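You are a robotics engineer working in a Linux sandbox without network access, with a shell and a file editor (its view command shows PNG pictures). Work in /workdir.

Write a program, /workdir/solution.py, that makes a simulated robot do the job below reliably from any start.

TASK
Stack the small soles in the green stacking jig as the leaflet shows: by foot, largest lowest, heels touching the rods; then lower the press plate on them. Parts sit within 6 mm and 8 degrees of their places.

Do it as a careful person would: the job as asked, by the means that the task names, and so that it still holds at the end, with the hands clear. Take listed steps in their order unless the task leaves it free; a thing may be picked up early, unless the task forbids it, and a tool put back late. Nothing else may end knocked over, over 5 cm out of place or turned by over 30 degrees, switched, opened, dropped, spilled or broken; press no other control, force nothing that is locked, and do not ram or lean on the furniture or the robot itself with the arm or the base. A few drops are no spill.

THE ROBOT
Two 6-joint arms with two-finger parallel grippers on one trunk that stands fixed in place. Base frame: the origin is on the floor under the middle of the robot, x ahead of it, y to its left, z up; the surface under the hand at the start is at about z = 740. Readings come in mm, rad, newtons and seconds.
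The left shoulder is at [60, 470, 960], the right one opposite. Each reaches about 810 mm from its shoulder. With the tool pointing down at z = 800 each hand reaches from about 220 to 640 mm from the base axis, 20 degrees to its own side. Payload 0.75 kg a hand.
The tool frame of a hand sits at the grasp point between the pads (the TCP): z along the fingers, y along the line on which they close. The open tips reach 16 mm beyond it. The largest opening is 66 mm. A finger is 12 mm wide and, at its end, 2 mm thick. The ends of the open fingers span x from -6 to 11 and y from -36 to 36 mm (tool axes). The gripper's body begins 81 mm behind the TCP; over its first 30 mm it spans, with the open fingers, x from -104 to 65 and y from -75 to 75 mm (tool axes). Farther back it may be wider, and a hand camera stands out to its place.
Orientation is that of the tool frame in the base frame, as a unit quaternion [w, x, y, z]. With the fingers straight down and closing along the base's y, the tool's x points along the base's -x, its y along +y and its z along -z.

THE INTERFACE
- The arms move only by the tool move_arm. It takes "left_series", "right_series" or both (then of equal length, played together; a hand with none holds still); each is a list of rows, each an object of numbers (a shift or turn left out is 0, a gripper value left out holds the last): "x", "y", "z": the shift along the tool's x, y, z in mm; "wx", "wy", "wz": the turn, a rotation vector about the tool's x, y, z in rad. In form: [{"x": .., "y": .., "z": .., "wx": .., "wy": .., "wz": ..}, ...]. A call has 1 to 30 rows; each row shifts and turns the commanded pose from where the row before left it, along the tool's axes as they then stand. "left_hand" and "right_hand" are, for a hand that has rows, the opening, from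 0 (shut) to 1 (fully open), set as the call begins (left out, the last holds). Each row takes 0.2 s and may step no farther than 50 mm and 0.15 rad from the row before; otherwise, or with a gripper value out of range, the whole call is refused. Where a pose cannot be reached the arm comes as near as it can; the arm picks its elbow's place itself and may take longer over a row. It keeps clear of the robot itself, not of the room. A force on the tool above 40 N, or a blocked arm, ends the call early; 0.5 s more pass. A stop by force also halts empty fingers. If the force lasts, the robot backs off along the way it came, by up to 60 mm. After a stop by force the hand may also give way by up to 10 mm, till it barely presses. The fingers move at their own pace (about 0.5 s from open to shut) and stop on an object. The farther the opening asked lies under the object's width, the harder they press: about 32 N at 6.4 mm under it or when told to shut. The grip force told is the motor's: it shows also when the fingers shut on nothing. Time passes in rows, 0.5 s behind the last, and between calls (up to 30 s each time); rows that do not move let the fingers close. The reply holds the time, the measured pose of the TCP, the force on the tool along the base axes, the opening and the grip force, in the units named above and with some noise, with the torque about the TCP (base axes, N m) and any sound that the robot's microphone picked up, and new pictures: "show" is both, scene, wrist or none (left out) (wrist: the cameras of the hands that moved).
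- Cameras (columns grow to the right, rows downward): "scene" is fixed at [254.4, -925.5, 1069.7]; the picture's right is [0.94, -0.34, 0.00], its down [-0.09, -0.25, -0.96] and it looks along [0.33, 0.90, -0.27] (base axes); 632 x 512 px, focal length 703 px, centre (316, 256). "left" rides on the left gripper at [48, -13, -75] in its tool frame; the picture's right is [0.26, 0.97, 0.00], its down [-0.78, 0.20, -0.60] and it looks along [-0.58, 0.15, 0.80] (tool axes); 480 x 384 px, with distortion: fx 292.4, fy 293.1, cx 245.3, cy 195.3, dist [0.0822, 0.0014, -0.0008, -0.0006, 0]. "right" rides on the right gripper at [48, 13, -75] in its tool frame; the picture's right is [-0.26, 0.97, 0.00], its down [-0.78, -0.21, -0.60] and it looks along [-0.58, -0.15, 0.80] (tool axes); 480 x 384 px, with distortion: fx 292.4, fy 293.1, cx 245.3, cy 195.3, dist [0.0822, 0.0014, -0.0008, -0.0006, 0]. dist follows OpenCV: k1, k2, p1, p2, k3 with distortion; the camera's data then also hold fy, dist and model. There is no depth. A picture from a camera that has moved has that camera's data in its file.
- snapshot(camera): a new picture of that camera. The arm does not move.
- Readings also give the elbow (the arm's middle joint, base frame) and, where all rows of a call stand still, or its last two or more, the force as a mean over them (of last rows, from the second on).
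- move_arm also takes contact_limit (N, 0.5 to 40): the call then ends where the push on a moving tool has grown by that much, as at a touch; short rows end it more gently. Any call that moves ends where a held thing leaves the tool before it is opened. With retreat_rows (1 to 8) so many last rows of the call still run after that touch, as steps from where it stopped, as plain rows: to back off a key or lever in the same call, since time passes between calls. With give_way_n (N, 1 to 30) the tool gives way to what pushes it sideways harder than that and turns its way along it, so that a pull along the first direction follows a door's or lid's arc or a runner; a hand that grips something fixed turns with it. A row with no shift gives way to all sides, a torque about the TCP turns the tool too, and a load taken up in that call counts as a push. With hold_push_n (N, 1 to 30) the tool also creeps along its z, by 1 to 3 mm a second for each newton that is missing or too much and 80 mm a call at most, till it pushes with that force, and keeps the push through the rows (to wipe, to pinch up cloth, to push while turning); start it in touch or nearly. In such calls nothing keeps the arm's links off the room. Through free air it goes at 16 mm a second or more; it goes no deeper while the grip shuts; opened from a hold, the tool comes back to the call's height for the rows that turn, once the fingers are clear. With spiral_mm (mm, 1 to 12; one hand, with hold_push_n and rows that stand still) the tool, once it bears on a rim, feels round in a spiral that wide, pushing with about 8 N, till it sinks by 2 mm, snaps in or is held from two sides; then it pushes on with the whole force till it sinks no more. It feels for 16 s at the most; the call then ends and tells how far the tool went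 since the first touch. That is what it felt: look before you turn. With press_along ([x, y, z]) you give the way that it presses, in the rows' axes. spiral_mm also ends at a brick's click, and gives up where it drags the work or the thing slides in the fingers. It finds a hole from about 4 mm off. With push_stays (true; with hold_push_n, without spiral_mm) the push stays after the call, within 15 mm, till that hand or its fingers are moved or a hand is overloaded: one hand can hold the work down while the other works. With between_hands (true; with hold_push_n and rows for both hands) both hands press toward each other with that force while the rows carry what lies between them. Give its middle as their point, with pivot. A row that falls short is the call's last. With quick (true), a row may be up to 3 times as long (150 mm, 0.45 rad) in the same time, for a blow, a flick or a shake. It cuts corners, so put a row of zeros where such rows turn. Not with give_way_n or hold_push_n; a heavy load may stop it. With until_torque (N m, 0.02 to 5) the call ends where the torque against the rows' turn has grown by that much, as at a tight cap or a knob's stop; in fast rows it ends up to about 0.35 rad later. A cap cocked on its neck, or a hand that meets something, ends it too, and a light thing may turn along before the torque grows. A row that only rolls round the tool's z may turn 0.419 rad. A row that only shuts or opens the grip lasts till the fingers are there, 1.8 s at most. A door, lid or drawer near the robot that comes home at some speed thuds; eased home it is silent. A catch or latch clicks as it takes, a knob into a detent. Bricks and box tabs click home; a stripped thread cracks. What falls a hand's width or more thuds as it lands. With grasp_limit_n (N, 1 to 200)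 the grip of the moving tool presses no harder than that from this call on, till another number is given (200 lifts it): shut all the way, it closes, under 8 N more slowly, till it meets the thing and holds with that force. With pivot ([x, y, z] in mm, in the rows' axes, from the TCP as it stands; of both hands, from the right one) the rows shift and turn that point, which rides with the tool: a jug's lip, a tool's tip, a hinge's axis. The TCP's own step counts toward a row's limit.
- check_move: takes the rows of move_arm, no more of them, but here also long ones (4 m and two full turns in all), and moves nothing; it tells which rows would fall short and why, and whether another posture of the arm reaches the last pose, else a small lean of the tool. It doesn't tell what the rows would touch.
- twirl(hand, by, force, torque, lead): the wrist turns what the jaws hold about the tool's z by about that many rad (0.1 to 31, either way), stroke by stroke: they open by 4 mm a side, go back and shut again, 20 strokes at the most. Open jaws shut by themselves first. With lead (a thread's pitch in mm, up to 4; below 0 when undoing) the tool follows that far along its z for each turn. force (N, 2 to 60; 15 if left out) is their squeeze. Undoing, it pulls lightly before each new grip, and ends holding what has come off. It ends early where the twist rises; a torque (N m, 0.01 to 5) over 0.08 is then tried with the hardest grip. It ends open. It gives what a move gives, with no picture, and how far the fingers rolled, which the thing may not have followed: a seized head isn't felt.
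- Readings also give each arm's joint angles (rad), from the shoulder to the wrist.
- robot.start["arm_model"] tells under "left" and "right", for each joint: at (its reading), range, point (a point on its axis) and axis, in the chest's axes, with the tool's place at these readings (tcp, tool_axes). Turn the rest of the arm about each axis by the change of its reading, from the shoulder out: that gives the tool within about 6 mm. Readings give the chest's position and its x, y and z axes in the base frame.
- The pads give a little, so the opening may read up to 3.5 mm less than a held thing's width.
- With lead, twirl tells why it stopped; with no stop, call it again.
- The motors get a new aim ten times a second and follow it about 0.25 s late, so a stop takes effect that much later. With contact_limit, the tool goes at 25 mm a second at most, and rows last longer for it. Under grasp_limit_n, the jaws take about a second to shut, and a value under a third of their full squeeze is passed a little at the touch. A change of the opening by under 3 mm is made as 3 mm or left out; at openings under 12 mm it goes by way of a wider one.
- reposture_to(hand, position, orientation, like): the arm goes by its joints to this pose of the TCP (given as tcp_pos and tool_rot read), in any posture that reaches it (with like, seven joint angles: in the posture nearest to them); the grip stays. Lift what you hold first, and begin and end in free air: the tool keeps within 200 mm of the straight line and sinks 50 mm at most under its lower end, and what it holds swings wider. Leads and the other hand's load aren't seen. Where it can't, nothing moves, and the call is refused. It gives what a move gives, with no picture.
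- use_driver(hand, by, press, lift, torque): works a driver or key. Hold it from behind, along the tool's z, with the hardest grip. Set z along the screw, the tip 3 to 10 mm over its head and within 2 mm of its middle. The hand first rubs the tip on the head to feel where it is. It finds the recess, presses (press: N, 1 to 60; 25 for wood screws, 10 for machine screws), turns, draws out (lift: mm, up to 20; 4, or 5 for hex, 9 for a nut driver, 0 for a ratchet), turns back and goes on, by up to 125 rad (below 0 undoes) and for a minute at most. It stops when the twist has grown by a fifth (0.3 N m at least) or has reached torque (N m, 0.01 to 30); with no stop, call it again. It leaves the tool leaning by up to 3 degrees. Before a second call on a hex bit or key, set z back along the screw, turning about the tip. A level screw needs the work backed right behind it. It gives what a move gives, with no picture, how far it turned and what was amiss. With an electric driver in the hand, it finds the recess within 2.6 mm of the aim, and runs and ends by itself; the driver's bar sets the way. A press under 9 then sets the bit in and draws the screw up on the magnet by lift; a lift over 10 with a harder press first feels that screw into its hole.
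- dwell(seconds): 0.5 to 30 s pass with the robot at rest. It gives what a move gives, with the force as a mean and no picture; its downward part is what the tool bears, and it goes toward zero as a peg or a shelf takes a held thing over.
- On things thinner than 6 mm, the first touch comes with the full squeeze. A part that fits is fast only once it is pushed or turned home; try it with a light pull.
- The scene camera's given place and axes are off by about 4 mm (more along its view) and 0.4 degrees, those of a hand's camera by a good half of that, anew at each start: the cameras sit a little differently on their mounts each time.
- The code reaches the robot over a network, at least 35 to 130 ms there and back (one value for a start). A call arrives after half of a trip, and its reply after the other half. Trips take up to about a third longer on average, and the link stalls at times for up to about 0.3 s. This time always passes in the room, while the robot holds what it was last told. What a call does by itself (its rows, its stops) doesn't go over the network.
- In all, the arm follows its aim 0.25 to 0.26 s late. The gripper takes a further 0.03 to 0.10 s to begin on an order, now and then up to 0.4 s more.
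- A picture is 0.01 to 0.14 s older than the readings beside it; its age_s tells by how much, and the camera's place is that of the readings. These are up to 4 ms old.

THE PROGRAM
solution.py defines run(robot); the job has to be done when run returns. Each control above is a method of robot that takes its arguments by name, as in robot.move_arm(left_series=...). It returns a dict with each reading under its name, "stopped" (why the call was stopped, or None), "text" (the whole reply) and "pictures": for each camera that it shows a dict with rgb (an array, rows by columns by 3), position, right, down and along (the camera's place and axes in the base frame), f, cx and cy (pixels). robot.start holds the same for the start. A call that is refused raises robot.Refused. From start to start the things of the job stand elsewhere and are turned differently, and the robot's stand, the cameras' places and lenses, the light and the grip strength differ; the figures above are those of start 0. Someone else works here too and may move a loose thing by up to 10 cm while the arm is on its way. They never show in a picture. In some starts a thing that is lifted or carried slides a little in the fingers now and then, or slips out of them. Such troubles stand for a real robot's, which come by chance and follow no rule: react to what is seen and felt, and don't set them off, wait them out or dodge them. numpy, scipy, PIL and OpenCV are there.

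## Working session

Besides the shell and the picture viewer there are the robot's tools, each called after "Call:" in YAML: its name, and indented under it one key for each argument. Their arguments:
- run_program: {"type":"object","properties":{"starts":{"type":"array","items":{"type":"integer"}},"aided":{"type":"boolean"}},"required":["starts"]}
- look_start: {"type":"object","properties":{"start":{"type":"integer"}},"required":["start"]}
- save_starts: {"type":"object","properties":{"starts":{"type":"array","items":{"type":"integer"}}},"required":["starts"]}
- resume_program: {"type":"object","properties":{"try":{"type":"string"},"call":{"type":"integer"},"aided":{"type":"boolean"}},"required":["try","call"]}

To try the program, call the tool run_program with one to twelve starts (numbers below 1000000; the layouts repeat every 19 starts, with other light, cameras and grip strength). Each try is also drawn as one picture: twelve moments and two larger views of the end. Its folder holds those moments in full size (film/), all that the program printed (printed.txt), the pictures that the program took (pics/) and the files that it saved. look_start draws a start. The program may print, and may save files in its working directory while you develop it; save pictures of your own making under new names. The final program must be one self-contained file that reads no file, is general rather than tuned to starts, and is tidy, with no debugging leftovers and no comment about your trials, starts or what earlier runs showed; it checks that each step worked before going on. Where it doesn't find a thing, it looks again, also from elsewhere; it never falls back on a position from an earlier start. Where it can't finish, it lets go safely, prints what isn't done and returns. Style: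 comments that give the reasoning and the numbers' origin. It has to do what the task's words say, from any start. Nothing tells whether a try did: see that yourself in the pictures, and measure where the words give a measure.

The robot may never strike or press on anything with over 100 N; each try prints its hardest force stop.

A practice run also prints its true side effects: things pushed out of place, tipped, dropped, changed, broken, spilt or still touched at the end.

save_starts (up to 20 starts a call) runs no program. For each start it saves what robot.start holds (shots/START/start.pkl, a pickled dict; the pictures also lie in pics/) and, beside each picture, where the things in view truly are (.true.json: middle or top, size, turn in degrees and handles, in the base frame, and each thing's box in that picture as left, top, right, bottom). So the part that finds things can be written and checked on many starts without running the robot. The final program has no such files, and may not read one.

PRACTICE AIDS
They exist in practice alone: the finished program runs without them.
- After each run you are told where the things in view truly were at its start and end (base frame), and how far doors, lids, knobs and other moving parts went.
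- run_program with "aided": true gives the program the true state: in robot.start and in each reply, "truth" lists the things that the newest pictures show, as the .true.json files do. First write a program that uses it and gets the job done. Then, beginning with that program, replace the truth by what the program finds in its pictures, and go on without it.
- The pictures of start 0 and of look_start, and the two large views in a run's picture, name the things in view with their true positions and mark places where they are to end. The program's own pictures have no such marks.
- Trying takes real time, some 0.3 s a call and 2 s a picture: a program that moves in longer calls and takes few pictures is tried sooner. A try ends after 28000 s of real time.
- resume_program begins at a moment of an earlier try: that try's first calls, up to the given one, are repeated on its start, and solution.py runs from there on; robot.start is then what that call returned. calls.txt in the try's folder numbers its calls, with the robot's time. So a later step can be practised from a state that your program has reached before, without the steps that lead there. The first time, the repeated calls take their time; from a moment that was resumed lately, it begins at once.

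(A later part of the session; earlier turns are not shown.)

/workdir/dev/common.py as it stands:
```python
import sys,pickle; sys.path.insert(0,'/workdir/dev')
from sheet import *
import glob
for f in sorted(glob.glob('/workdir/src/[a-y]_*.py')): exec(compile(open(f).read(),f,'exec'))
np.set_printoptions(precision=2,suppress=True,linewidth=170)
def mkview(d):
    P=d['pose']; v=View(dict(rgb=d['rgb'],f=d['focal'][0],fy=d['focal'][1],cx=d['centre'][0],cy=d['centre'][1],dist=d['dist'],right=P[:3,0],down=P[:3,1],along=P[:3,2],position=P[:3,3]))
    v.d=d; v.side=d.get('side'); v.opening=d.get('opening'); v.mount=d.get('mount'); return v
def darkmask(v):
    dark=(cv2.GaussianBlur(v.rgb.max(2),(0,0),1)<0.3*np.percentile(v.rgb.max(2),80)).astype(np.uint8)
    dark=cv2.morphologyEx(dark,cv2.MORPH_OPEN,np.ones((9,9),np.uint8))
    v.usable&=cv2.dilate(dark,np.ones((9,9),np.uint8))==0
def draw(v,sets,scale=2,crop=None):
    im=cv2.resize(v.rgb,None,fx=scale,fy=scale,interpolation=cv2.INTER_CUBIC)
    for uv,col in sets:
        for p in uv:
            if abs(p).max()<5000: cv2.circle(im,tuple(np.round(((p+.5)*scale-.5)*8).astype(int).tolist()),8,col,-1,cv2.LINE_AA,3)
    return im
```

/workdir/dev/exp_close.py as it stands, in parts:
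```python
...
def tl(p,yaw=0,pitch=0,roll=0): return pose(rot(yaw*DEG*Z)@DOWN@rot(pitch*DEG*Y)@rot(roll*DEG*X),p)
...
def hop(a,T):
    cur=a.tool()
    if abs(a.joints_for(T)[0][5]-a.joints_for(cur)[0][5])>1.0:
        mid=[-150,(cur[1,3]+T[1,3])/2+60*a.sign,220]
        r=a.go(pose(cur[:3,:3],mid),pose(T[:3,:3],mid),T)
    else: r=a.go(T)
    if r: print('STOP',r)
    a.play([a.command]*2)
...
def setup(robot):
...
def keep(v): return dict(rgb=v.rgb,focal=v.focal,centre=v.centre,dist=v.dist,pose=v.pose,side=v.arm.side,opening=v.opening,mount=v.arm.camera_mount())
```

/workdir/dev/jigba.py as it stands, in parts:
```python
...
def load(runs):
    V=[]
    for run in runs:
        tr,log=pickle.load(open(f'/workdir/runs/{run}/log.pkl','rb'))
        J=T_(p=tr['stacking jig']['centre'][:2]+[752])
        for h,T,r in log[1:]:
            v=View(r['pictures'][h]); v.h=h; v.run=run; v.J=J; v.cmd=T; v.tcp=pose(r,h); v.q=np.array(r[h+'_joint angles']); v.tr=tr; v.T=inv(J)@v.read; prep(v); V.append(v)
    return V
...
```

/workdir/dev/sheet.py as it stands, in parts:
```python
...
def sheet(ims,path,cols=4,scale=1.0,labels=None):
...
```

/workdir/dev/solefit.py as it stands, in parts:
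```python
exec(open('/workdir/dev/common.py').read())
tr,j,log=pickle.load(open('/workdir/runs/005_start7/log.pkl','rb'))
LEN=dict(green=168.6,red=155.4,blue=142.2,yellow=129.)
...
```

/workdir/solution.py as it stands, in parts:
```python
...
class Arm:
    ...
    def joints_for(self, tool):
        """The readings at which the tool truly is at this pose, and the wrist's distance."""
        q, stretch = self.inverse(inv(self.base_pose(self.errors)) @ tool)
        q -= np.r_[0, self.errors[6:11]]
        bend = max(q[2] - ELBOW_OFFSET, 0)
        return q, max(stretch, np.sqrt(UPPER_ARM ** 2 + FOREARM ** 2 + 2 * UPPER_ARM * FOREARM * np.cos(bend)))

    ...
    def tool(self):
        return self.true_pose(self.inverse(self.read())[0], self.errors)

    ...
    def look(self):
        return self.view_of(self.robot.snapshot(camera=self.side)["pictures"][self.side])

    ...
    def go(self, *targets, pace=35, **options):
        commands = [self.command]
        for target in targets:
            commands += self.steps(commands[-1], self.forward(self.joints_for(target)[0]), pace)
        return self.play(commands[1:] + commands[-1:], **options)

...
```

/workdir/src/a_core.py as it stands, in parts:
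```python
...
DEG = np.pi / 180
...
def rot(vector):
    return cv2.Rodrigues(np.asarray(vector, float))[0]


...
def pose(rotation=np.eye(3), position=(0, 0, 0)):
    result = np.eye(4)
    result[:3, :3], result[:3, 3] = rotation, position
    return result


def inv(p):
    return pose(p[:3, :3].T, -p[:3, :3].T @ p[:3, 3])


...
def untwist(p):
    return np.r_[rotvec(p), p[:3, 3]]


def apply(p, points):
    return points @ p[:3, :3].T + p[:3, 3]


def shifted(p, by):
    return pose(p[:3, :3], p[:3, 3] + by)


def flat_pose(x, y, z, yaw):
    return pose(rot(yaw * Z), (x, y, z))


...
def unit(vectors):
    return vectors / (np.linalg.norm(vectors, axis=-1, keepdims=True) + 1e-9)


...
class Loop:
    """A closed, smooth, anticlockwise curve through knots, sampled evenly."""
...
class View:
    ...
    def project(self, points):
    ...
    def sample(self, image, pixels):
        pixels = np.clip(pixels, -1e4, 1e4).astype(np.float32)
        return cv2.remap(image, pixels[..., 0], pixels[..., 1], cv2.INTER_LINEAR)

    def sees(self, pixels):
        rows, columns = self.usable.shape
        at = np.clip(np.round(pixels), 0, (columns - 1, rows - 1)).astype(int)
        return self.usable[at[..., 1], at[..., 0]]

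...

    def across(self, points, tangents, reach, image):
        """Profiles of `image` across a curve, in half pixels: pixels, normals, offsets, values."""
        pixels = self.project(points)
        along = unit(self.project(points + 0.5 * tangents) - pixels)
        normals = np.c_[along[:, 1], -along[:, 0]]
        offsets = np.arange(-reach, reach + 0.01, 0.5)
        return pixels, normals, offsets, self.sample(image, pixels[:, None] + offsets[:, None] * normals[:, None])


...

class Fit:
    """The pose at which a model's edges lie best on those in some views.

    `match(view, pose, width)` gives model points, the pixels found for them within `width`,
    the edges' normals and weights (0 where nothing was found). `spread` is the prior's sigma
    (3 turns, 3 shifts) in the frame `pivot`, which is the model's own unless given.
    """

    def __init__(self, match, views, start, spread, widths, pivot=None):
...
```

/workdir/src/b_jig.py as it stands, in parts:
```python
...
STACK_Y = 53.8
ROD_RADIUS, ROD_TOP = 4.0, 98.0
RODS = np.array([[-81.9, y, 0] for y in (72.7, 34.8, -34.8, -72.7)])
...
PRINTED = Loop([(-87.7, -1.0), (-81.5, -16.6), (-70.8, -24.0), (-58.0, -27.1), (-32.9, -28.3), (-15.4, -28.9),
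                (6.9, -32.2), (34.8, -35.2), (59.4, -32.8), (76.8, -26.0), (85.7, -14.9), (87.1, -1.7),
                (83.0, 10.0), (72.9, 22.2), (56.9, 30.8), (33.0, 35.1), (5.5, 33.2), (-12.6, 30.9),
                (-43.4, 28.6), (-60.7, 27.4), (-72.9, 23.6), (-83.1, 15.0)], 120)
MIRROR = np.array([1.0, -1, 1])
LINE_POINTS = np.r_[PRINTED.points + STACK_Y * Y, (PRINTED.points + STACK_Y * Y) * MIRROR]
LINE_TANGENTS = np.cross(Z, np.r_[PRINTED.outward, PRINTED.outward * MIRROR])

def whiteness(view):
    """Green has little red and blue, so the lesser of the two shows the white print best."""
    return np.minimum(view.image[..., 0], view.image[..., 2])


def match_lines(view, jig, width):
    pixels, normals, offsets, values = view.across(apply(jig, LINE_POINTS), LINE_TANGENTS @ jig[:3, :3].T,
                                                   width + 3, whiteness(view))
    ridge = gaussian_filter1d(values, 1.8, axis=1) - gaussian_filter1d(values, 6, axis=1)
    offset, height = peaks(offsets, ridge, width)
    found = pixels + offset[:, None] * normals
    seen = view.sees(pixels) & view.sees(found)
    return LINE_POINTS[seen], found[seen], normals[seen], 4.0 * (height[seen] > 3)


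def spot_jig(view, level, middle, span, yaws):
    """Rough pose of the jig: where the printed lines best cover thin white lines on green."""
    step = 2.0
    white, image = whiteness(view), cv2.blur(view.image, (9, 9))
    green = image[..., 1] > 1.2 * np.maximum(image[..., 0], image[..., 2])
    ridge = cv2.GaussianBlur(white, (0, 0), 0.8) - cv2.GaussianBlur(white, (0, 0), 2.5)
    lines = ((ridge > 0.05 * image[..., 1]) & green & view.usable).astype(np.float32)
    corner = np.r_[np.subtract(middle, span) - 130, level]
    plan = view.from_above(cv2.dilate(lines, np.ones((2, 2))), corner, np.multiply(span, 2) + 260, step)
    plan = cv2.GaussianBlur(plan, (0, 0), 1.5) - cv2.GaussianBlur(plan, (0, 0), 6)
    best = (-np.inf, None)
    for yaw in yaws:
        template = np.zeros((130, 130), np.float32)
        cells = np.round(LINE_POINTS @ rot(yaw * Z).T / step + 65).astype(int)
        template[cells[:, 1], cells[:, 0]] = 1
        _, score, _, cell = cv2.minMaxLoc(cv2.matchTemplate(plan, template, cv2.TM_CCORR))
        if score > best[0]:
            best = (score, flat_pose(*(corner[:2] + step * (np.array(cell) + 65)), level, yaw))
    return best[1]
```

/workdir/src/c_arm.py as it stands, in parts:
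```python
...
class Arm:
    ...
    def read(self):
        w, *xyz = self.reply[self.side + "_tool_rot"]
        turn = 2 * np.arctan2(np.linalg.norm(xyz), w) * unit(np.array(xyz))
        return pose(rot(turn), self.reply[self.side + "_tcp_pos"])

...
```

View /workdir/v/a.png

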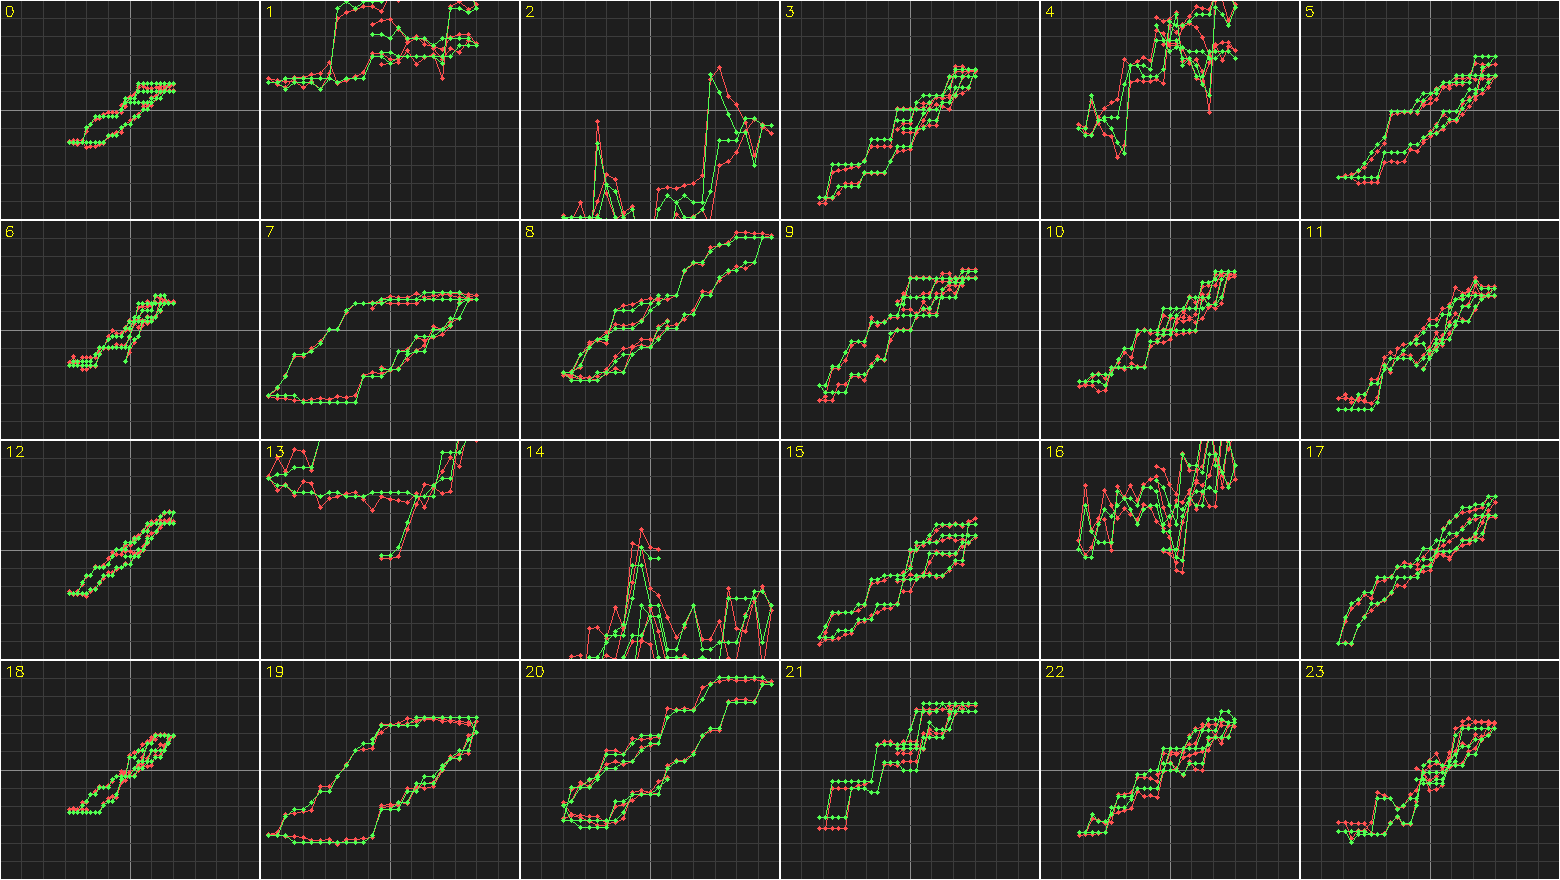

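```bash
cd /workdir
mkdir -p old && cp -r src old/src_v0 && python3 - <<'E'
import re
s=open('src/a_core.py').read()
a=s.index("    def across(self"); b=s.index("class Fit:")
s=s[:a]+'''    def trace(self, placed, points, outward, image, score, width):
        """Looks for a model's edge across each of its points that are in view.

        `score` rates profiles of `image` that run outward in half units. A unit is a pixel, or
        0.8 mm where that is more: close up, the rounding of an edge is wider than the lens's blur.
        Gives the points, the pixels found, the edge's normals per unit, and the scores.
        """
        world, out = apply(placed, points), outward @ placed[:3, :3].T
        pixels = self.project(world)
        along = unit(self.project(world + 0.5 * np.cross(placed[:3, 2], out)) - pixels)
        size = np.maximum(1, 0.8 * self.focal[0] / np.linalg.norm(world - self.pose[:3, 3], axis=1))[:, None]
        strides = size * np.c_[-along[:, 1], along[:, 0]]
        offsets = np.arange(-width - 3, width + 3.01, 0.5)
        scores = score(self.sample(image, pixels[:, None] + offsets[:, None] * strides[:, None]))
        best = np.where(np.abs(offsets) <= width, scores, -np.inf).argmax(1)
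        before, top, after = (scores[np.arange(len(best)), best + k] for k in (-1, 0, 1))
        vertex = np.clip((before - after) / (2 * np.minimum(before - 2 * top + after, -1e-6)), -1, 1)
        found = pixels + (offsets[best] + 0.5 * vertex)[:, None] * strides
        seen = self.sees(pixels) & self.sees(found)
        top = np.where((top >= before) & (top >= after), top, 0)
        return points[seen], found[seen], (strides / size ** 2)[seen], top[seen]


'''+s[b:]
open('src/a_core.py','w').write(s)
s=open('src/b_jig.py').read()
s=s.replace("LINE_TANGENTS = np.cross(Z, np.r_[PRINTED.outward, PRINTED.outward * MIRROR])","LINE_OUTWARD = np.r_[PRINTED.outward, PRINTED.outward * MIRROR]")
a=s.index("def match_lines"); b=s.index("def spot_jig")
s=s[:a]+'''def match_lines(view, jig, width):
    def ridge(values):
        return gaussian_filter1d(values, 1.8, axis=1) - gaussian_filter1d(values, 6, axis=1)

    *found, height = view.trace(jig, LINE_POINTS, LINE_OUTWARD, whiteness(view), ridge, width)
    return *found, 4.0 * (height > 3)


'''+s[b:]
open('src/b_jig.py','w').write(s)
E
git mv 2>/dev/null; mv src/c_arm.py src/d_arm.py
cat > /tmp/a.py <<'E'
exec(open('/workdir/dev/common.py').read())
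# outline numbers and colour statistics
base=PRINTED.points-3*PRINTED.outward; print(base.min(0),base.max(0))
fine=Loop([tuple(p) for p in base[:,:2]],2000).points
for L in (168.6,155.4,142.2,129):
    P=(fine-[-.15,0,0])*L/np.ptp(base[:,0])
    r=least_squares(lambda s:[np.linalg.norm(P[:,:2]+s-q[:2],axis=1).min()-4 for q in RODS[:2]],[-84+L/2,53.8])
    print(L,r.x,'heel x',P[:,0].min()+r.x[0])
up=fine[fine[:,1]>0]; dn=fine[fine[:,1]<0]; up=up[np.argsort(up[:,0])]; dn=dn[np.argsort(dn[:,0])]
for x in range(-70,50,10):
    a,b=np.interp(x,*up[:,:2].T),np.interp(x,*dn[:,:2].T); print(x,round(a-b,1),round((a+b)/2,1))
rows=[]
for n in range(19):
    S=pickle.load(open(f'/workdir/shots/{n}/start.pkl','rb'))
    for cam in('left','right'):
        im=cv2.GaussianBlur(np.asarray(S['pictures'][cam]['rgb']).astype(np.float32),(0,0),1)+4
        u=np.log(im[...,0]/im[...,1]); v=np.log(im[...,2]/im[...,1]); ok=im.max(2)>50
        for k,m in enumerate([(u<-.3)&(v<-.1),(u>.55),(u<-.3)&(v>.15),(v<-.65)&(abs(u)<.3)]):
            m=cv2.morphologyEx((m&ok).astype(np.uint8),cv2.MORPH_CLOSE,np.ones((3,3),np.uint8))
            c,lab,st,ce=cv2.connectedComponentsWithStats(m)
            for i in range(1,c):
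                if 60<st[i,4]<1500:
                    b=(lab==i).astype(np.uint8); ring=(cv2.dilate(b,np.ones((13,13)))-cv2.dilate(b,np.ones((7,7))))>0; core=cv2.erode(b,np.ones((3,3)))>0
                    if core.sum()>10 and np.percentile(u[ring],25)>0: rows.append((k,n,np.median(u[core]),np.median(v[core]),np.median(u[ring]),np.median(v[ring]),np.median(im[ring][:,0])))
R=np.array(rows)
for k in range(4):
    r=R[R[:,0]==k]; print(k,len(r),'dot',np.percentile(r[:,2:4],[0,50,100],axis=0).T.ravel(),'tan',np.percentile(r[:,4:7],[0,50,100],axis=0).T.ravel(),'diff',np.percentile(r[:,2:4]-r[:,4:6],[0,50,100],axis=0).T.ravel())
E
python3 /tmp/a.py
```

```text
[-84.7  -32.23   0.  ] [84.31 32.13  0.  ]
168.6 [-1.34 53.48] heel x -85.70660585093961
155.4 [-8.81 53.5 ] heel x -86.56642297202745
142.2 [-16.58  53.51] heel x -87.7349995664176
129 [-24.87  53.53] heel x -89.42109356784948
-70 42.7 0.3
-60 48.3 0.3
-50 49.9 0.3
-40 50.9 0.3
-30 51.8 0.6
-20 52.8 0.8
-10 54.7 0.8
0 57.5 0.7
10 60.4 0.5
20 62.7 0.3
30 64.1 0.1
40 63.8 -0.3
0 57 dot [-0.65 -0.56 -0.46 -0.75 -0.55 -0.4 ] tan [  0.     0.12   0.2   -0.37  -0.25  -0.05 129.83 181.1  236.98] diff [-0.77 -0.7  -0.49 -0.64 -0.24 -0.21]
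1 8 dot [ 0.65  0.78  0.84 -0.23 -0.15 -0.09] tan [  0.12   0.16   0.2   -0.36  -0.28  -0.22 132.54 176.02 226.93] diff [0.53 0.62 0.64 0.09 0.13 0.14]
2 28 dot [-0.58 -0.49 -0.39  0.2   0.28  0.34] tan [  0.07   0.12   0.2   -0.34  -0.21  -0.15 149.72 172.43 216.74] diff [-0.71 -0.61 -0.53  0.39  0.5   0.61]
3 33 dot [ 0.01  0.07  0.15 -1.06 -0.95 -0.75] tan [  0.09   0.14   0.21  -0.37  -0.3   -0.21 131.82 175.07 220.81] diff [-0.1  -0.06 -0.04 -0.72 -0.66 -0.49]
```

```bash
cd /workdir && grep -h -o '"name": "stacking leaflet"[^}]*' shots/12/pics/*.true.json | head -1; cat > dev/exp_leaf.py <<'E'
def run(robot):
    tr,j,A,rng=setup(robot); a=A['right']; log=[]
    lf=tr['stacking leaflet']; c=np.array(lf['centre'])-j; yaw=(lf['yaw']+90)
    F=flat_pose(c[0]-lf['size'][1]/2,c[1],-14,yaw*DEG); print(lf,F[:3,3])
    for y,z,back,pit in [(-150,110,90,30),(-150,70,60,30),(-150,45,45,30),(-160,30,45,30),(-140,60,45,30),(-160,80,45,30),(-60,60,50,30)]:
        T=tl(apply(F,np.array([z*.6-back,y,z+20])),yaw,-pit)
        if T[0,2]<0: T=tl(T[:3,3],yaw,pit)
        print(a.joints_for(T))
        if a.joints_for(T)[1]>595: continue
        if not log: a.go(shifted(T,[-40,0,90]))
        hop(a,T); log.append(keep(a.look()))
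    a.go(shifted(a.tool(),[-40,0,110]),a.park)
    pickle.dump((tr,j,log),open('log.pkl','wb'))
E
cat src/a_core.py src/b_jig.py src/d_arm.py dev/exp_close.py dev/exp_leaf.py > solution.py
```

```text
"name": "stacking leaflet", "centre": [709.0, 124.0, 873.0], "size": [420.0, 193.0, 265.0], "yaw": -90.0, "tilt": 0, "foot_top_z": [740.0, 1005.0], "box": [-11, 193, 288, 401]
```

Call:
run_program:
  starts: [14]
  aided: true

```text
start 14: the program crashed; ended at 75 s after 45 calls; force stops 0; side effects: none; picture: runs/010_start14/film.png
truly, at the start (base frame, mm): red-dot right sole middle [508.0, 350.0, 758.0], turned -87.0 degrees; yellow-dot left sole middle [520.0, 260.0, 758.0], turned -94.0 degrees; green-dot right sole middle [502.0, 172.0, 758.0], turned -92.0 degrees; blue-dot left sole middle [398.0, 270.0, 758.0], turned -4.0 degrees; green-dot left sole middle [511.0, -217.0, 758.0], turned 87.0 degrees; yellow-dot right sole middle [521.0, -318.0, 758.0], turned -83.0 degrees; red-dot left sole middle [509.0, -439.0, 758.0], turned -105.0 degrees; blue-dot right sole middle [330.0, 220.0, 758.0], turned 179.0 degrees; press plate middle [351.0, -323.0, 773.0], turned -88.0 degrees; press plate board middle [451.0, -321.0, 748.0], turned -88.0 degrees; stacking jig middle [490.0, -30.0, 796.0], turned -90.0 degrees; sole board middle [450.0, 260.0, 744.0], turned -90.0 degrees
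truly, at the end (base frame, mm): red-dot right sole middle [508.0, 350.0, 758.0], turned -87.0 degrees; yellow-dot left sole middle [520.0, 260.0, 758.0], turned -94.0 degrees; green-dot right sole middle [502.0, 172.0, 758.0], turned -92.0 degrees; blue-dot left sole middle [398.0, 270.0, 758.0], turned -4.0 degrees; green-dot left sole middle [511.0, -217.0, 758.0], turned 87.0 degrees; yellow-dot right sole middle [521.0, -318.0, 758.0], turned -83.0 degrees; red-dot left sole middle [509.0, -439.0, 758.0], turned -105.0 degrees; blue-dot right sole middle [330.0, 220.0, 758.0], turned 179.0 degrees; press plate middle [351.0, -323.0, 773.0], turned -88.0 degrees; press plate board middle [451.0, -321.0, 748.0], turned -88.0 degrees; sole board middle [450.0, 260.0, 744.0], turned -90.0 degrees
left 219 0.92 [ 0.91  1.79 -0.48] [ 3.9  0.3 -0.9]
left 211 0.97 [0.18 0.59 0.28] [-3.7 -2.2 -1.4]
left 203 0.96 [-0.05 -0.02 -0.05] [-0.4 -1.1 -0.5]
left 187 0.94 [-0.19 -0.23 -0.15] [ 1.3 -1.  -0.5]
left 205 0.94 [-0.12 -0.19 -0.05] [ 0.6 -0.8 -0. ]
left 217 0.94 [-0.06 -0.05 -0.  ] [ 0.3 -0.4 -0.1]
right 214 0.96 [ 3.01 -1.44  4.72] [-0.2  2.3 -4.9]
right 211 0.96 [-0.75  0.47  2.29] [-1.9  8.1 -1. ]
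right 212 0.95 [-0.05  0.09  0.25] [0.1 1.2 0.2]
right 227 0.95 [-0.2   0.06  0.05] [-1.3  0.4  1. ]
right 199 0.98 [-0.11  0.08  0.11] [-0.6 -1.  -0. ]
right 193 0.96 [-0.01  0.04  0.03] [-0.4 -0.1 -0.3]
Traceback (most recent call last):
  File "solution.py", line 454, in run
    lf=tr['stacking leaflet']; c=np.array(lf['centre'])-j; yaw=(lf['yaw']+90)
       ~~^^^^^^^^^^^^^^^^^^^^
KeyError: 'stacking leaflet'
```

Call:
run_program:
  starts: [0]
  aided: true

```text
start 0: the program ran to its end; ended at 98 s after 64 calls; force stops 0; side effects: none; picture: runs/011_start0/film.png
truly, at the start (base frame, mm): red-dot right sole middle [570.0, 400.0, 758.0], turned 36.0 degrees; yellow-dot left sole middle [578.0, 261.0, 758.0], turned -91.0 degrees; green-dot right sole middle [564.0, 173.0, 758.0], turned -89.0 degrees; blue-dot left sole middle [456.0, 266.0, 758.0], turned -1.0 degrees; green-dot left sole middle [564.0, -233.0, 758.0], turned -90.0 degrees; yellow-dot right sole middle [579.0, -321.0, 758.0], turned -87.0 degrees; red-dot left sole middle [573.0, -429.0, 758.0], turned 89.0 degrees; blue-dot right sole middle [390.0, 212.0, 758.0], turned -178.0 degrees; press plate middle [409.0, -315.0, 773.0], turned -92.0 degrees; press plate board middle [509.0, -319.0, 748.0], turned -92.0 degrees; stacking jig middle [540.0, -30.0, 796.0], turned -90.0 degrees; sole board middle [508.0, 258.0, 744.0], turned -87.0 degrees; stacking leaflet middle [780.0, -51.0, 873.0], turned -89.0 degrees
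truly, at the end (base frame, mm): red-dot right sole middle [570.0, 400.0, 758.0], turned 36.0 degrees; yellow-dot left sole middle [578.0, 261.0, 758.0], turned -91.0 degrees; green-dot right sole middle [564.0, 173.0, 758.0], turned -89.0 degrees; blue-dot left sole middle [456.0, 266.0, 758.0], turned -1.0 degrees; green-dot left sole middle [564.0, -233.0, 758.0], turned -90.0 degrees; yellow-dot right sole middle [579.0, -321.0, 758.0], turned -87.0 degrees; red-dot left sole middle [573.0, -429.0, 758.0], turned 89.0 degrees; blue-dot right sole middle [390.0, 212.0, 758.0], turned -178.0 degrees; press plate middle [409.0, -315.0, 773.0], turned -92.0 degrees; press plate board middle [509.0, -319.0, 748.0], turned -92.0 degrees; sole board middle [508.0, 258.0, 744.0], turned -87.0 degrees
left 223 0.93 [ 0.88 -1.3  -1.93] [ 5.5 -0.2 -5.9]
left 195 0.91 [ 1.12  0.55 -0.89] [2.7 6.  3.4]
left 203 0.91 [0.11 0.13 0.19] [-0.5 -0.6  0.4]
left 204 0.93 [-0.13 -0.13 -0.06] [ 1.5 -0.9 -1. ]
left 214 0.94 [-0.05 -0.12 -0.05] [ 0.8 -0.4 -0.3]
left 186 0.93 [ 0.02 -0.06 -0.15] [0.9 0.2 0.1]
right 216 0.93 [ 0.9  -3.23  3.53] [0.5 0.3 4.1]
right 229 0.95 [ 0.41 -0.38 -0.18] [2.3 0.6 0.8]
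right 205 0.92 [-0.17 -0.06  0.02] [-1.1 -0.1 -0.5]
right 195 0.97 [-0.05  0.1   0.05] [-1.1 -0.2  0.4]
right 190 0.96 [-0.    0.03  0.01] [-0.2 -0.2  0.1]
right 182 0.98 [-0.03 -0.03  0.01] [-0.  -0.5  0.1]
{'name': 'stacking leaflet', 'centre': [780.0, -51.0, 873.0], 'size': [420.0, 193.0, 265.0], 'yaw': -89.0, 'tilt': 0, 'foot_top_z': [740.0, 1005.0]} [143.5 -21.  -14. ]
(array([ 0.49434427,  0.89555427,  0.86410156, -0.29561695,  0.90807081,
        0.51482034]), np.float64(572.4103029766214))
(array([ 0.48978329,  0.97042546,  0.85529084, -0.30855364,  0.8435072 ,
        0.53370939]), np.float64(573.279818209901))
(array([ 0.48989499,  1.00730445,  0.86894564, -0.3223545 ,  0.79532197,
        0.55428222]), np.float64(571.9275161551075))
(array([ 0.48116591,  0.97537837,  0.98636985, -0.34545426,  0.71163292,
        0.58212297]), np.float64(559.2051053561227))
(array([ 0.49824762,  1.05488028,  0.72229705, -0.30146364,  0.89234897,
        0.52571009]), np.float64(585.0443689950316))
(array([ 0.45844022,  1.04418841,  0.67589673, -0.26911511,  0.93674061,
        0.4594012 ]), np.float64(588.5427852117317))
(array([ 0.61706323,  1.32059051,  0.19164082, -0.31264744,  1.18015087,
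        0.56762056]), np.float64(620.9716377699067))
```

```bash
cd /workdir && cat > /tmp/a.py <<'E'
exec(open('/workdir/dev/common.py').read())
tr,j,log=pickle.load(open('/workdir/runs/011_start0/log.pkl','rb'))
sheet([d['rgb'] for d in log],'v/a.png',4,1)
E
python3 /tmp/a.py
```

```text
(no output)
```

View /workdir/v/a.png

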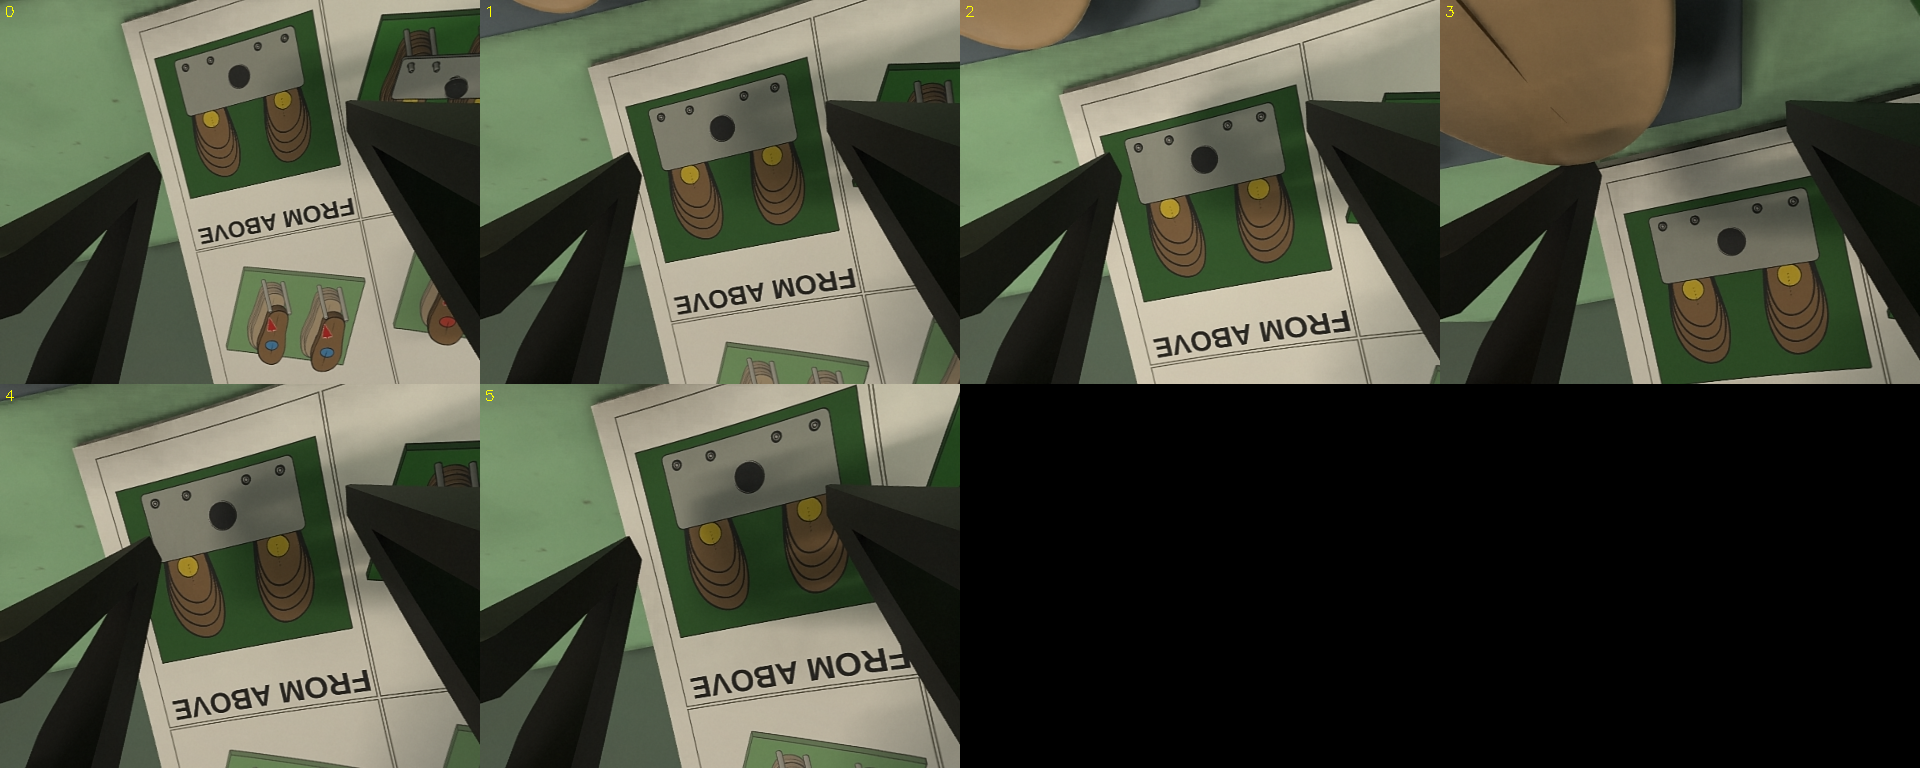

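```bash
cd /workdir && cat > /tmp/a.py <<'E'
exec(open('/workdir/dev/common.py').read())
tr,j,log=pickle.load(open('/workdir/runs/011_start0/log.pkl','rb'))
# corners: heel-right(R), heel-left, toe-left, toe-right
C={0:[(155,58),(312,11),(340,164),(191,198)],1:[(146,106),(327,57),(359,230),(185,262)],2:[(140,137),(336,85),(372,269),(184,302)],4:[(116,108),(315,52),(352,244),(163,279)]}
S=4; outs=[]
for k,c in C.items():
    v=mkview(log[k]); K=np.r_[np.c_[np.diag(v.focal),v.centre],[Z]]
    g=cv2.cvtColor(v.rgb,cv2.COLOR_RGB2GRAY); c=cv2.cornerSubPix(g,np.float32(c).reshape(-1,1,2),(4,4),(-1,-1),(3,30,.01))
    n=cv2.undistortPoints(c,K,v.dist)[:,0]
    dst=np.float32([(115,-105),(-115,-105),(-115,105),(115,105)])
    H=cv2.getPerspectiveTransform(dst,np.float32(n))
    u,w=np.meshgrid(np.arange(-125,125,1/S),np.arange(115,-115,-1/S))
    p=np.stack([u,w,u*0+1],-1)@H.T; p/=p[...,2:]; v.pose=np.eye(4)
    px=v.project(p).astype(np.float32); outs.append(cv2.remap(v.image,px[...,0],px[...,1],cv2.INTER_CUBIC))
m=np.mean(outs,0); m=np.clip(m*1.6,0,255).astype(np.uint8); cv2.imwrite('v/a.png',m[...,::-1])
G=m[...,0].astype(float)
from scipy.signal import find_peaks
for y in(-58,-55,-52,0,52,55,58):
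    col=G[:,int((y+125)*S)-3:int((y+125)*S)+4].mean(1); d=gaussian_filter1d(col,2.5,order=2); pk,_=find_peaks(d,height=.25)
    print(y,115-pk/S)
for x in (-60,-88,0):
    row=G[int((115-x)*S)-2:int((115-x)*S)+3].mean(0); d=gaussian_filter1d(row,2.5,order=2); pk,_=find_peaks(d,height=.25); print('row',x,pk/S-125)
E
python3 /tmp/a.py
```

```text
-58 [ 104.25   81.75   67.75   53.5    38.5     8.    -14.75  -18.25  -94.75 -104.25]
-55 [ 104.5    82.75   68.75   54.5    39.75    8.75  -15.    -91.25  -94.75 -104.  ]
-52 [ 104.5    83.5    69.5    55.25   40.5    17.75   14.      8.75    2.5    -1.     -5.25  -14.75  -94.75 -104.25]
0 [ 104.25  -14.75  -35.5   -65.25  -94.75 -104.25]
52 [ 104.25   83.25   69.25   55.     40.25   18.     13.5     8.5     2.25   -1.5    -5.5   -15.25  -18.75  -95.   -104.  ]
55 [ 104.25   86.5    82.75   68.5    54.5    39.75    8.5   -15.25  -18.5   -95.   -104.25]
58 [ 104.     81.75   67.75   53.5    38.75    7.75  -15.    -91.25  -95.   -104.25]
row -60 [-118.75 -114.25  -88.25  -13.25  -10.5    11.5    88.    102.75  113.75]
row -88 [-114.25  -88.    -74.25  -71.    -34.75   34.25   73.     88.    113.75]
row 0 [-114.25  -82.75  -77.75  -65.75  -52.25  -42.    -29.5   -25.75   26.     29.75   42.     65.75   77.75   82.75   92.5   114.    121.75]
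```

View /workdir/v/a.png

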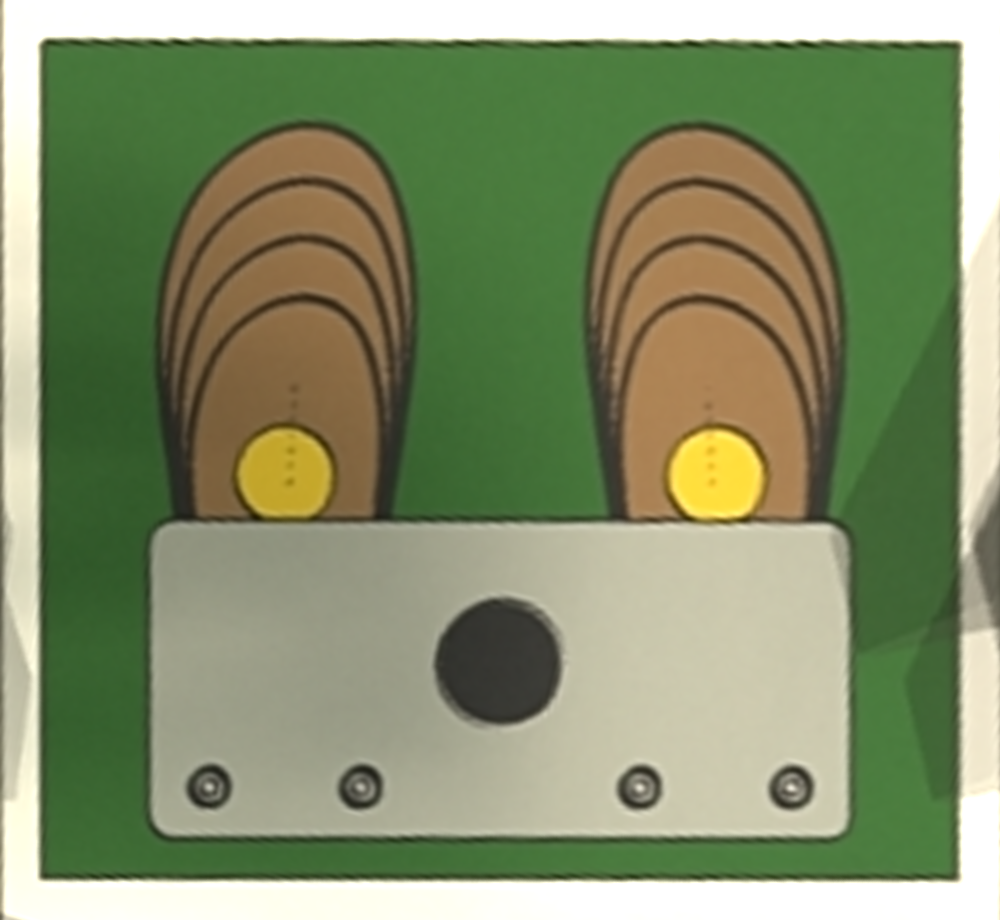

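```bash
cd /workdir
cat > src/c_things.py <<'E'


# ---------------------------------------------------------------- soles and plate

SOLE_HEIGHT = 19.0
RIM = 17.3                    # height at which the rounded rim shows its outer edge
# In the leaflet's order: length, and the dot's log(R/G) and log(B/G) less those of the rubber.
SIZES = {"green": (168.6, (-0.69, -0.25)), "red": (155.4, (0.62, 0.13)),
         "blue": (142.2, (-0.61, 0.50)), "yellow": (129.0, (-0.06, -0.65))}
DOT_RADIUS = 12.0
DOWN = np.diag([-1.0, 1, -1])  # fingers down, camera on the -x side, looking toward +x
TIP = 16.0                    # the finger tips' distance beyond the TCP
WIDEST = 66.0


def circle(count):
    angles = 2 * np.pi * np.arange(count) / count
    return np.c_[np.cos(angles), np.sin(angles), np.zeros(count)]


def chroma(image):
    image = image + 4          # keeps the ratios of dark pixels tame
    return np.log(image[..., ::2] / image[..., 1:2])


def is_rubber(ratios):
    """Tan is about (0.14, -0.28); the limits allow for the cameras' colour casts."""
    return (np.abs(ratios[..., 0] - 0.2) < 0.2) & (ratios[..., 0] - ratios[..., 1] > 0.15) & (ratios[..., 1] > -0.6)


class Grasp:
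    """`tool` is the tool's pose in the thing's frame; `cost` ranks a thing's grasps."""

    def __init__(self, tool, width, cost):
        self.tool, self.width, self.cost = tool, width, cost
        self.opening = min(width + 16, WIDEST)


class Sole:
    """A sole's frame: origin under its middle, x toward the toe. `foot` is 1 for left, -1 for right."""

    def __init__(self, colour, foot):
        self.name = f"{colour}-dot {'left' if foot > 0 else 'right'} sole"
        self.colour, self.foot, self.level = colour, foot, list(SIZES).index(colour)
        self.length = SIZES[colour][0]
        # All sizes share one shape; the jig's print is that of a 169 mm sole with 3 mm to spare.
        left = (PRINTED.points - 3 * PRINTED.outward + 0.15 * X) * self.length / 169
        mirror = np.array([1, foot, 1])
        self.outline, self.outward = left * mirror, PRINTED.outward * mirror
        self.half = np.r_[np.abs(left[:, :2]).max(0), SOLE_HEIGHT / 2]
        self.dot = np.array([0.155 * self.length, 0, 15])
        self.body = np.r_[self.outline[::2] + SOLE_HEIGHT * Z, self.outline[::2] + 9 * Z,
                          0.55 * self.outline[::4] + SOLE_HEIGHT * Z]
        heel = CubicSpline(np.arange(41), np.roll(left, 20, 0)[:41])(np.linspace(0, 40, 400))
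        touch = least_squares(lambda xy: [np.linalg.norm(heel[:, :2] + xy - rod[:2], axis=1).min() - ROD_RADIUS
                                          for rod in RODS[:2]], [self.length / 2 - 84, STACK_Y]).x
        self.goal = flat_pose(touch[0], foot * touch[1], self.level * SOLE_HEIGHT, 0)
        self.pose, self.stacked = None, False
        self.grasps = list(self.waist_grasps())

    def waist_grasps(self):
        """Across the waist, where the walls are nearly parallel, with the tips 5 mm above the underside."""
        side = self.outline[self.outline[:, 1] > 0]
        side = side[np.argsort(side[:, 0])]
        other = self.outline[self.outline[:, 1] < 0]
        other = other[np.argsort(other[:, 0])]
        for share in (-0.13, -0.085, -0.04, -0.2, -0.27):
            x = share * self.length
            upper, lower = (np.interp(x, wall[:, 0], wall[:, 1]) for wall in (side, other))
            for lean in range(-25, 41, 5):
                for turn in (0, np.pi):
                    rotation = rot(-lean * DEG * Y) @ rot(turn * Z) @ DOWN
                    tips = np.array([x, (upper + lower) / 2, 5 + 6 * abs(np.sin(lean * DEG))])
                    # Looking toward the heel shows the part that has to meet the rods.
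                    cost = 25 * abs(share + 0.13) + (lean / 14) ** 2 + (0 if turn else 3)
                    yield Grasp(pose(rotation, tips - TIP * rotation[:, 2]), upper - lower, cost)

    def match(self, view, placed, width):
        """The rim is redder and brighter than its own wall and than all that can lie behind it."""
        *found, fall = view.trace(placed, self.outline + RIM * Z, self.outward,
                                  view.image[..., 0] - 0.5 * view.image[..., 1],
                                  lambda values: -gaussian_filter1d(values, 1.5, axis=1, order=1), width)
        return *found, 2.0 * (fall > 0.8)


class Plate:
    """The plate's frame: origin under its middle, the holes toward -x as in the jig."""

    THICK, KNOB_RADIUS, KNOB_TOP, KNOB_BOTTOM = 6.0, 15.0, 34.0, 21.0
    KNOB = np.array([4.0, 0, 0])
    HOLES = RODS * Y - 27.5 * X

    def __init__(self):
        self.name = "press plate"
        self.half = np.array([40, 88, self.THICK / 2])
        self.goal = flat_pose(RODS[0, 0] - self.HOLES[0, 0], 0, len(SIZES) * SOLE_HEIGHT, 0)
        self.pose, self.stacked = None, False
        long, short = np.linspace(-80, 80, 27)[:, None], np.linspace(-32, 32, 11)[:, None]
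        sides = [(sign * 40 * X + long * Y, sign * X + 0 * long) for sign in (1, -1)]
        sides += [(sign * 88 * Y + short * X, sign * Y + 0 * short) for sign in (1, -1)]
        self.outline, self.outward = (np.concatenate(part) for part in zip(*sides))
        face = np.array([[x, y, self.THICK] for x in range(-30, 31, 12) for y in range(-78, 79, 12)])
        self.body = np.r_[self.outline + self.THICK * Z, face,
                          self.KNOB + self.KNOB_RADIUS * circle(12) + self.KNOB_TOP * Z]
        self.grasps = list(self.knob_grasps())

    def knob_grasps(self):
        """The knob is round, so the fingers may close on it from any side."""
        middle = self.KNOB + (self.KNOB_TOP + self.KNOB_BOTTOM) / 2 * Z
        for turn in range(0, 360, 15):
            for lean in range(-10, 41, 5):
                rotation = rot(turn * DEG * Z) @ rot(lean * DEG * Y) @ DOWN
                # Leaning away from the camera's side makes it look straight down on the plate.
                yield Grasp(pose(rotation, middle), 2 * self.KNOB_RADIUS, ((lean - 15) / 10) ** 2)

    def match(self, view, placed, width):
        """Sides, holes and knob. The metal is brighter or darker than its surroundings as it mirrors."""
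        ring, rim = circle(12), circle(24)
        toward = apply(inv(placed), view.pose[:3, 3]) - self.KNOB
        knob = self.KNOB + self.KNOB_RADIUS * rim
        knob[:, 2] = np.where(rim @ toward > self.KNOB_RADIUS, self.KNOB_BOTTOM + 1, self.KNOB_TOP - 1)
        points = np.concatenate([self.outline] + [hole + 5 * ring for hole in self.HOLES]) + self.THICK * Z
        outward = np.concatenate([self.outward] + [ring] * len(self.HOLES))
        *found, step = view.trace(
            placed, np.r_[points, knob], np.r_[outward, rim], view.image,
            lambda values: np.linalg.norm(gaussian_filter1d(values, 1.5, axis=1, order=1), axis=2), width)
        return *found, 2.0 * (step > 2)
E
cat >> dev/common.py <<'E'
def fingermask(v,side=None,opening=None,mount=None):
    tool=v.pose@inv(v.mount); m=np.zeros(v.usable.shape,np.uint8); o=v.opening/2
    for s in(1,-1):
        P=np.array([[x*w,s*(o+y*t),z] for z,w,t in((16,6,2),(-45,26,24)) for x in(1,-1) for y in(0,1)])
        P=np.concatenate([P[:4]+(P[4:]-P[:4])*t for t in np.linspace(0,1,6)])
        cv2.fillConvexPoly(m,cv2.convexHull(np.clip(v.project(apply(tool,P)),-3000,3000).astype(np.int32)),1)
    v.usable&=cv2.dilate(m,np.ones((15,15),np.uint8))==0
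E
cat > /tmp/a.py <<'E'
exec(open('/workdir/dev/common.py').read())
tr,j,log=pickle.load(open('/workdir/runs/005_start7/log.pkl','rb'))
p=Plate(); V=[mkview(d) for k,d in log if k=='press plate']; [fingermask(v) for v in V]
c=np.array(tr['press plate']['centre'])-j; print(c); T=flat_pose(c[0],c[1],2,(tr['press plate']['yaw']+90)*DEG)
f=Fit(p.match,V,T,[.1,.1,.1,10,10,10],(6,4,3,2,2)); print(untwist(inv(T)@f.pose),f.count,f.share,np.std(f.miss[f.hits]))
ims=[];rows=[]
for v in V:
    g=Fit(p.match,[v],f.pose,[.1,.1,.1,10,10,10],(4,3,2,2)); e=untwist(inv(f.pose)@g.pose); print(g.count,round(g.share,2),e[:3]/DEG,e[3:])
    P,q,n,w=p.match(v,f.pose,3); ims.append(draw(v,[(v.project(apply(f.pose,P)),(255,0,0)),(q[w>0],(0,255,255))],2))
    W=apply(f.pose,P); J=np.stack([((v.project(W+f.pose[:3,k])-v.project(W))*n).sum(1) for k in range(3)],1); r=((q-v.project(W))*n).sum(1)
    rows+=[np.r_[a,b,c] for a,b,c,ww in zip(P,J,r,w) if ww>0]
sheet([ims[i] for i in(2,6,10,14)],'v/a.png',2,.8)
R=np.array(rows); P=R[:,:3]
def rep(name,k,centre=None):
    A=R[k,3:6]; b=R[k,6]
    if centre is not None:
        d=unit((P[k]-centre)*[1,1,0]); A=np.c_[A,(A*d).sum(1)]
    s=least_squares(lambda x:np.r_[A@x-b,.01*x],np.zeros(A.shape[1]),loss='cauchy',f_scale=.4); print(name,k.sum(),s.x,np.median(abs(s.fun)))
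for s in(1,-1): rep('x side %d'%s,P[:,0]==40*s); rep('y side %d'%s,P[:,1]==88*s)
for h in p.HOLES: rep('hole',np.linalg.norm((P-h)[:,:2],axis=1)<6,h)
rep('knob top',P[:,2]>30,p.KNOB); rep('knob low',(P[:,2]>15)&(P[:,2]<30),p.KNOB)
E
python3 /tmp/a.py
```

```text
[-142. -349.   19.]
[ 0.   -0.   -0.   -0.35 -0.32 -0.08] 1750 0.8689175769612711 0.4721113072860305
121 0.9 [-0.33  0.25  0.03] [-0.03 -0.22  0.79]
108 0.81 [-0.16  0.14  0.04] [ 0.89 -0.64  0.71]
120 0.9 [-0.09  0.44 -0.04] [-0.34 -0.33  1.18]
120 0.83 [-0.29 -0.13  0.02] [-0.32 -1.3   0.99]
98 0.83 [-0.11  0.37  0.01] [ 0.53 -0.58  0.29]
80 0.9 [-0.28 -0.11 -0.22] [ 0.26 -0.37  1.2 ]
120 0.93 [-0.08  0.43 -0.03] [-0.04 -0.43  1.6 ]
86 0.84 [-0.06 -0.33  0.02] [-0.51 -0.01  0.7 ]
112 0.9 [0.1  0.43 0.02] [-0.01  0.31  1.7 ]
121 0.9 [ 0.2   0.64 -0.02] [0.24 0.37 1.68]
123 0.88 [ 0.11 -0.07  0.04] [-0.7   0.21  1.48]
112 0.85 [ 0.07 -0.1   0.04] [-0.72  0.64  1.1 ]
97 0.85 [-0.14  0.22 -0.02] [-0.57  0.05  0.73]
97 0.78 [-0.04  0.22  0.02] [-0.9   0.58  0.73]
106 0.89 [-0.04  0.47 -0.03] [-0.07  0.63  1.49]
126 0.91 [-0.16  0.27  0.03] [ 0.48 -0.39  0.87]
x side 1 392 [ 0.33 -6.92 -0.57] 0.1505879872643029
y side 1 121 [-4.27  0.71 -0.64] 0.19591246862941564
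x side -1 373 [ -0.37 -10.3   -0.35] 0.2203921343497917
y side -1 98 [-0.75 -0.22 -0.15] 0.1475945451222047
hole 117 [ 0.27  0.76 -0.46 -0.36] 0.19089589240585303
hole 183 [ 0.36  0.4  -0.12 -0.35] 0.16691379609361623
hole 180 [ 0.38 -0.14 -0.04 -0.33] 0.17809141413893814
hole 151 [ 0.4  -0.34  0.02 -0.31] 0.19543868648299156
knob top 227 [ 0.03  0.16 -0.85  0.52] 0.17295305832512908
knob low 150 [ 0.01  0.11 -1.6   0.63] 0.22819549659174854
```

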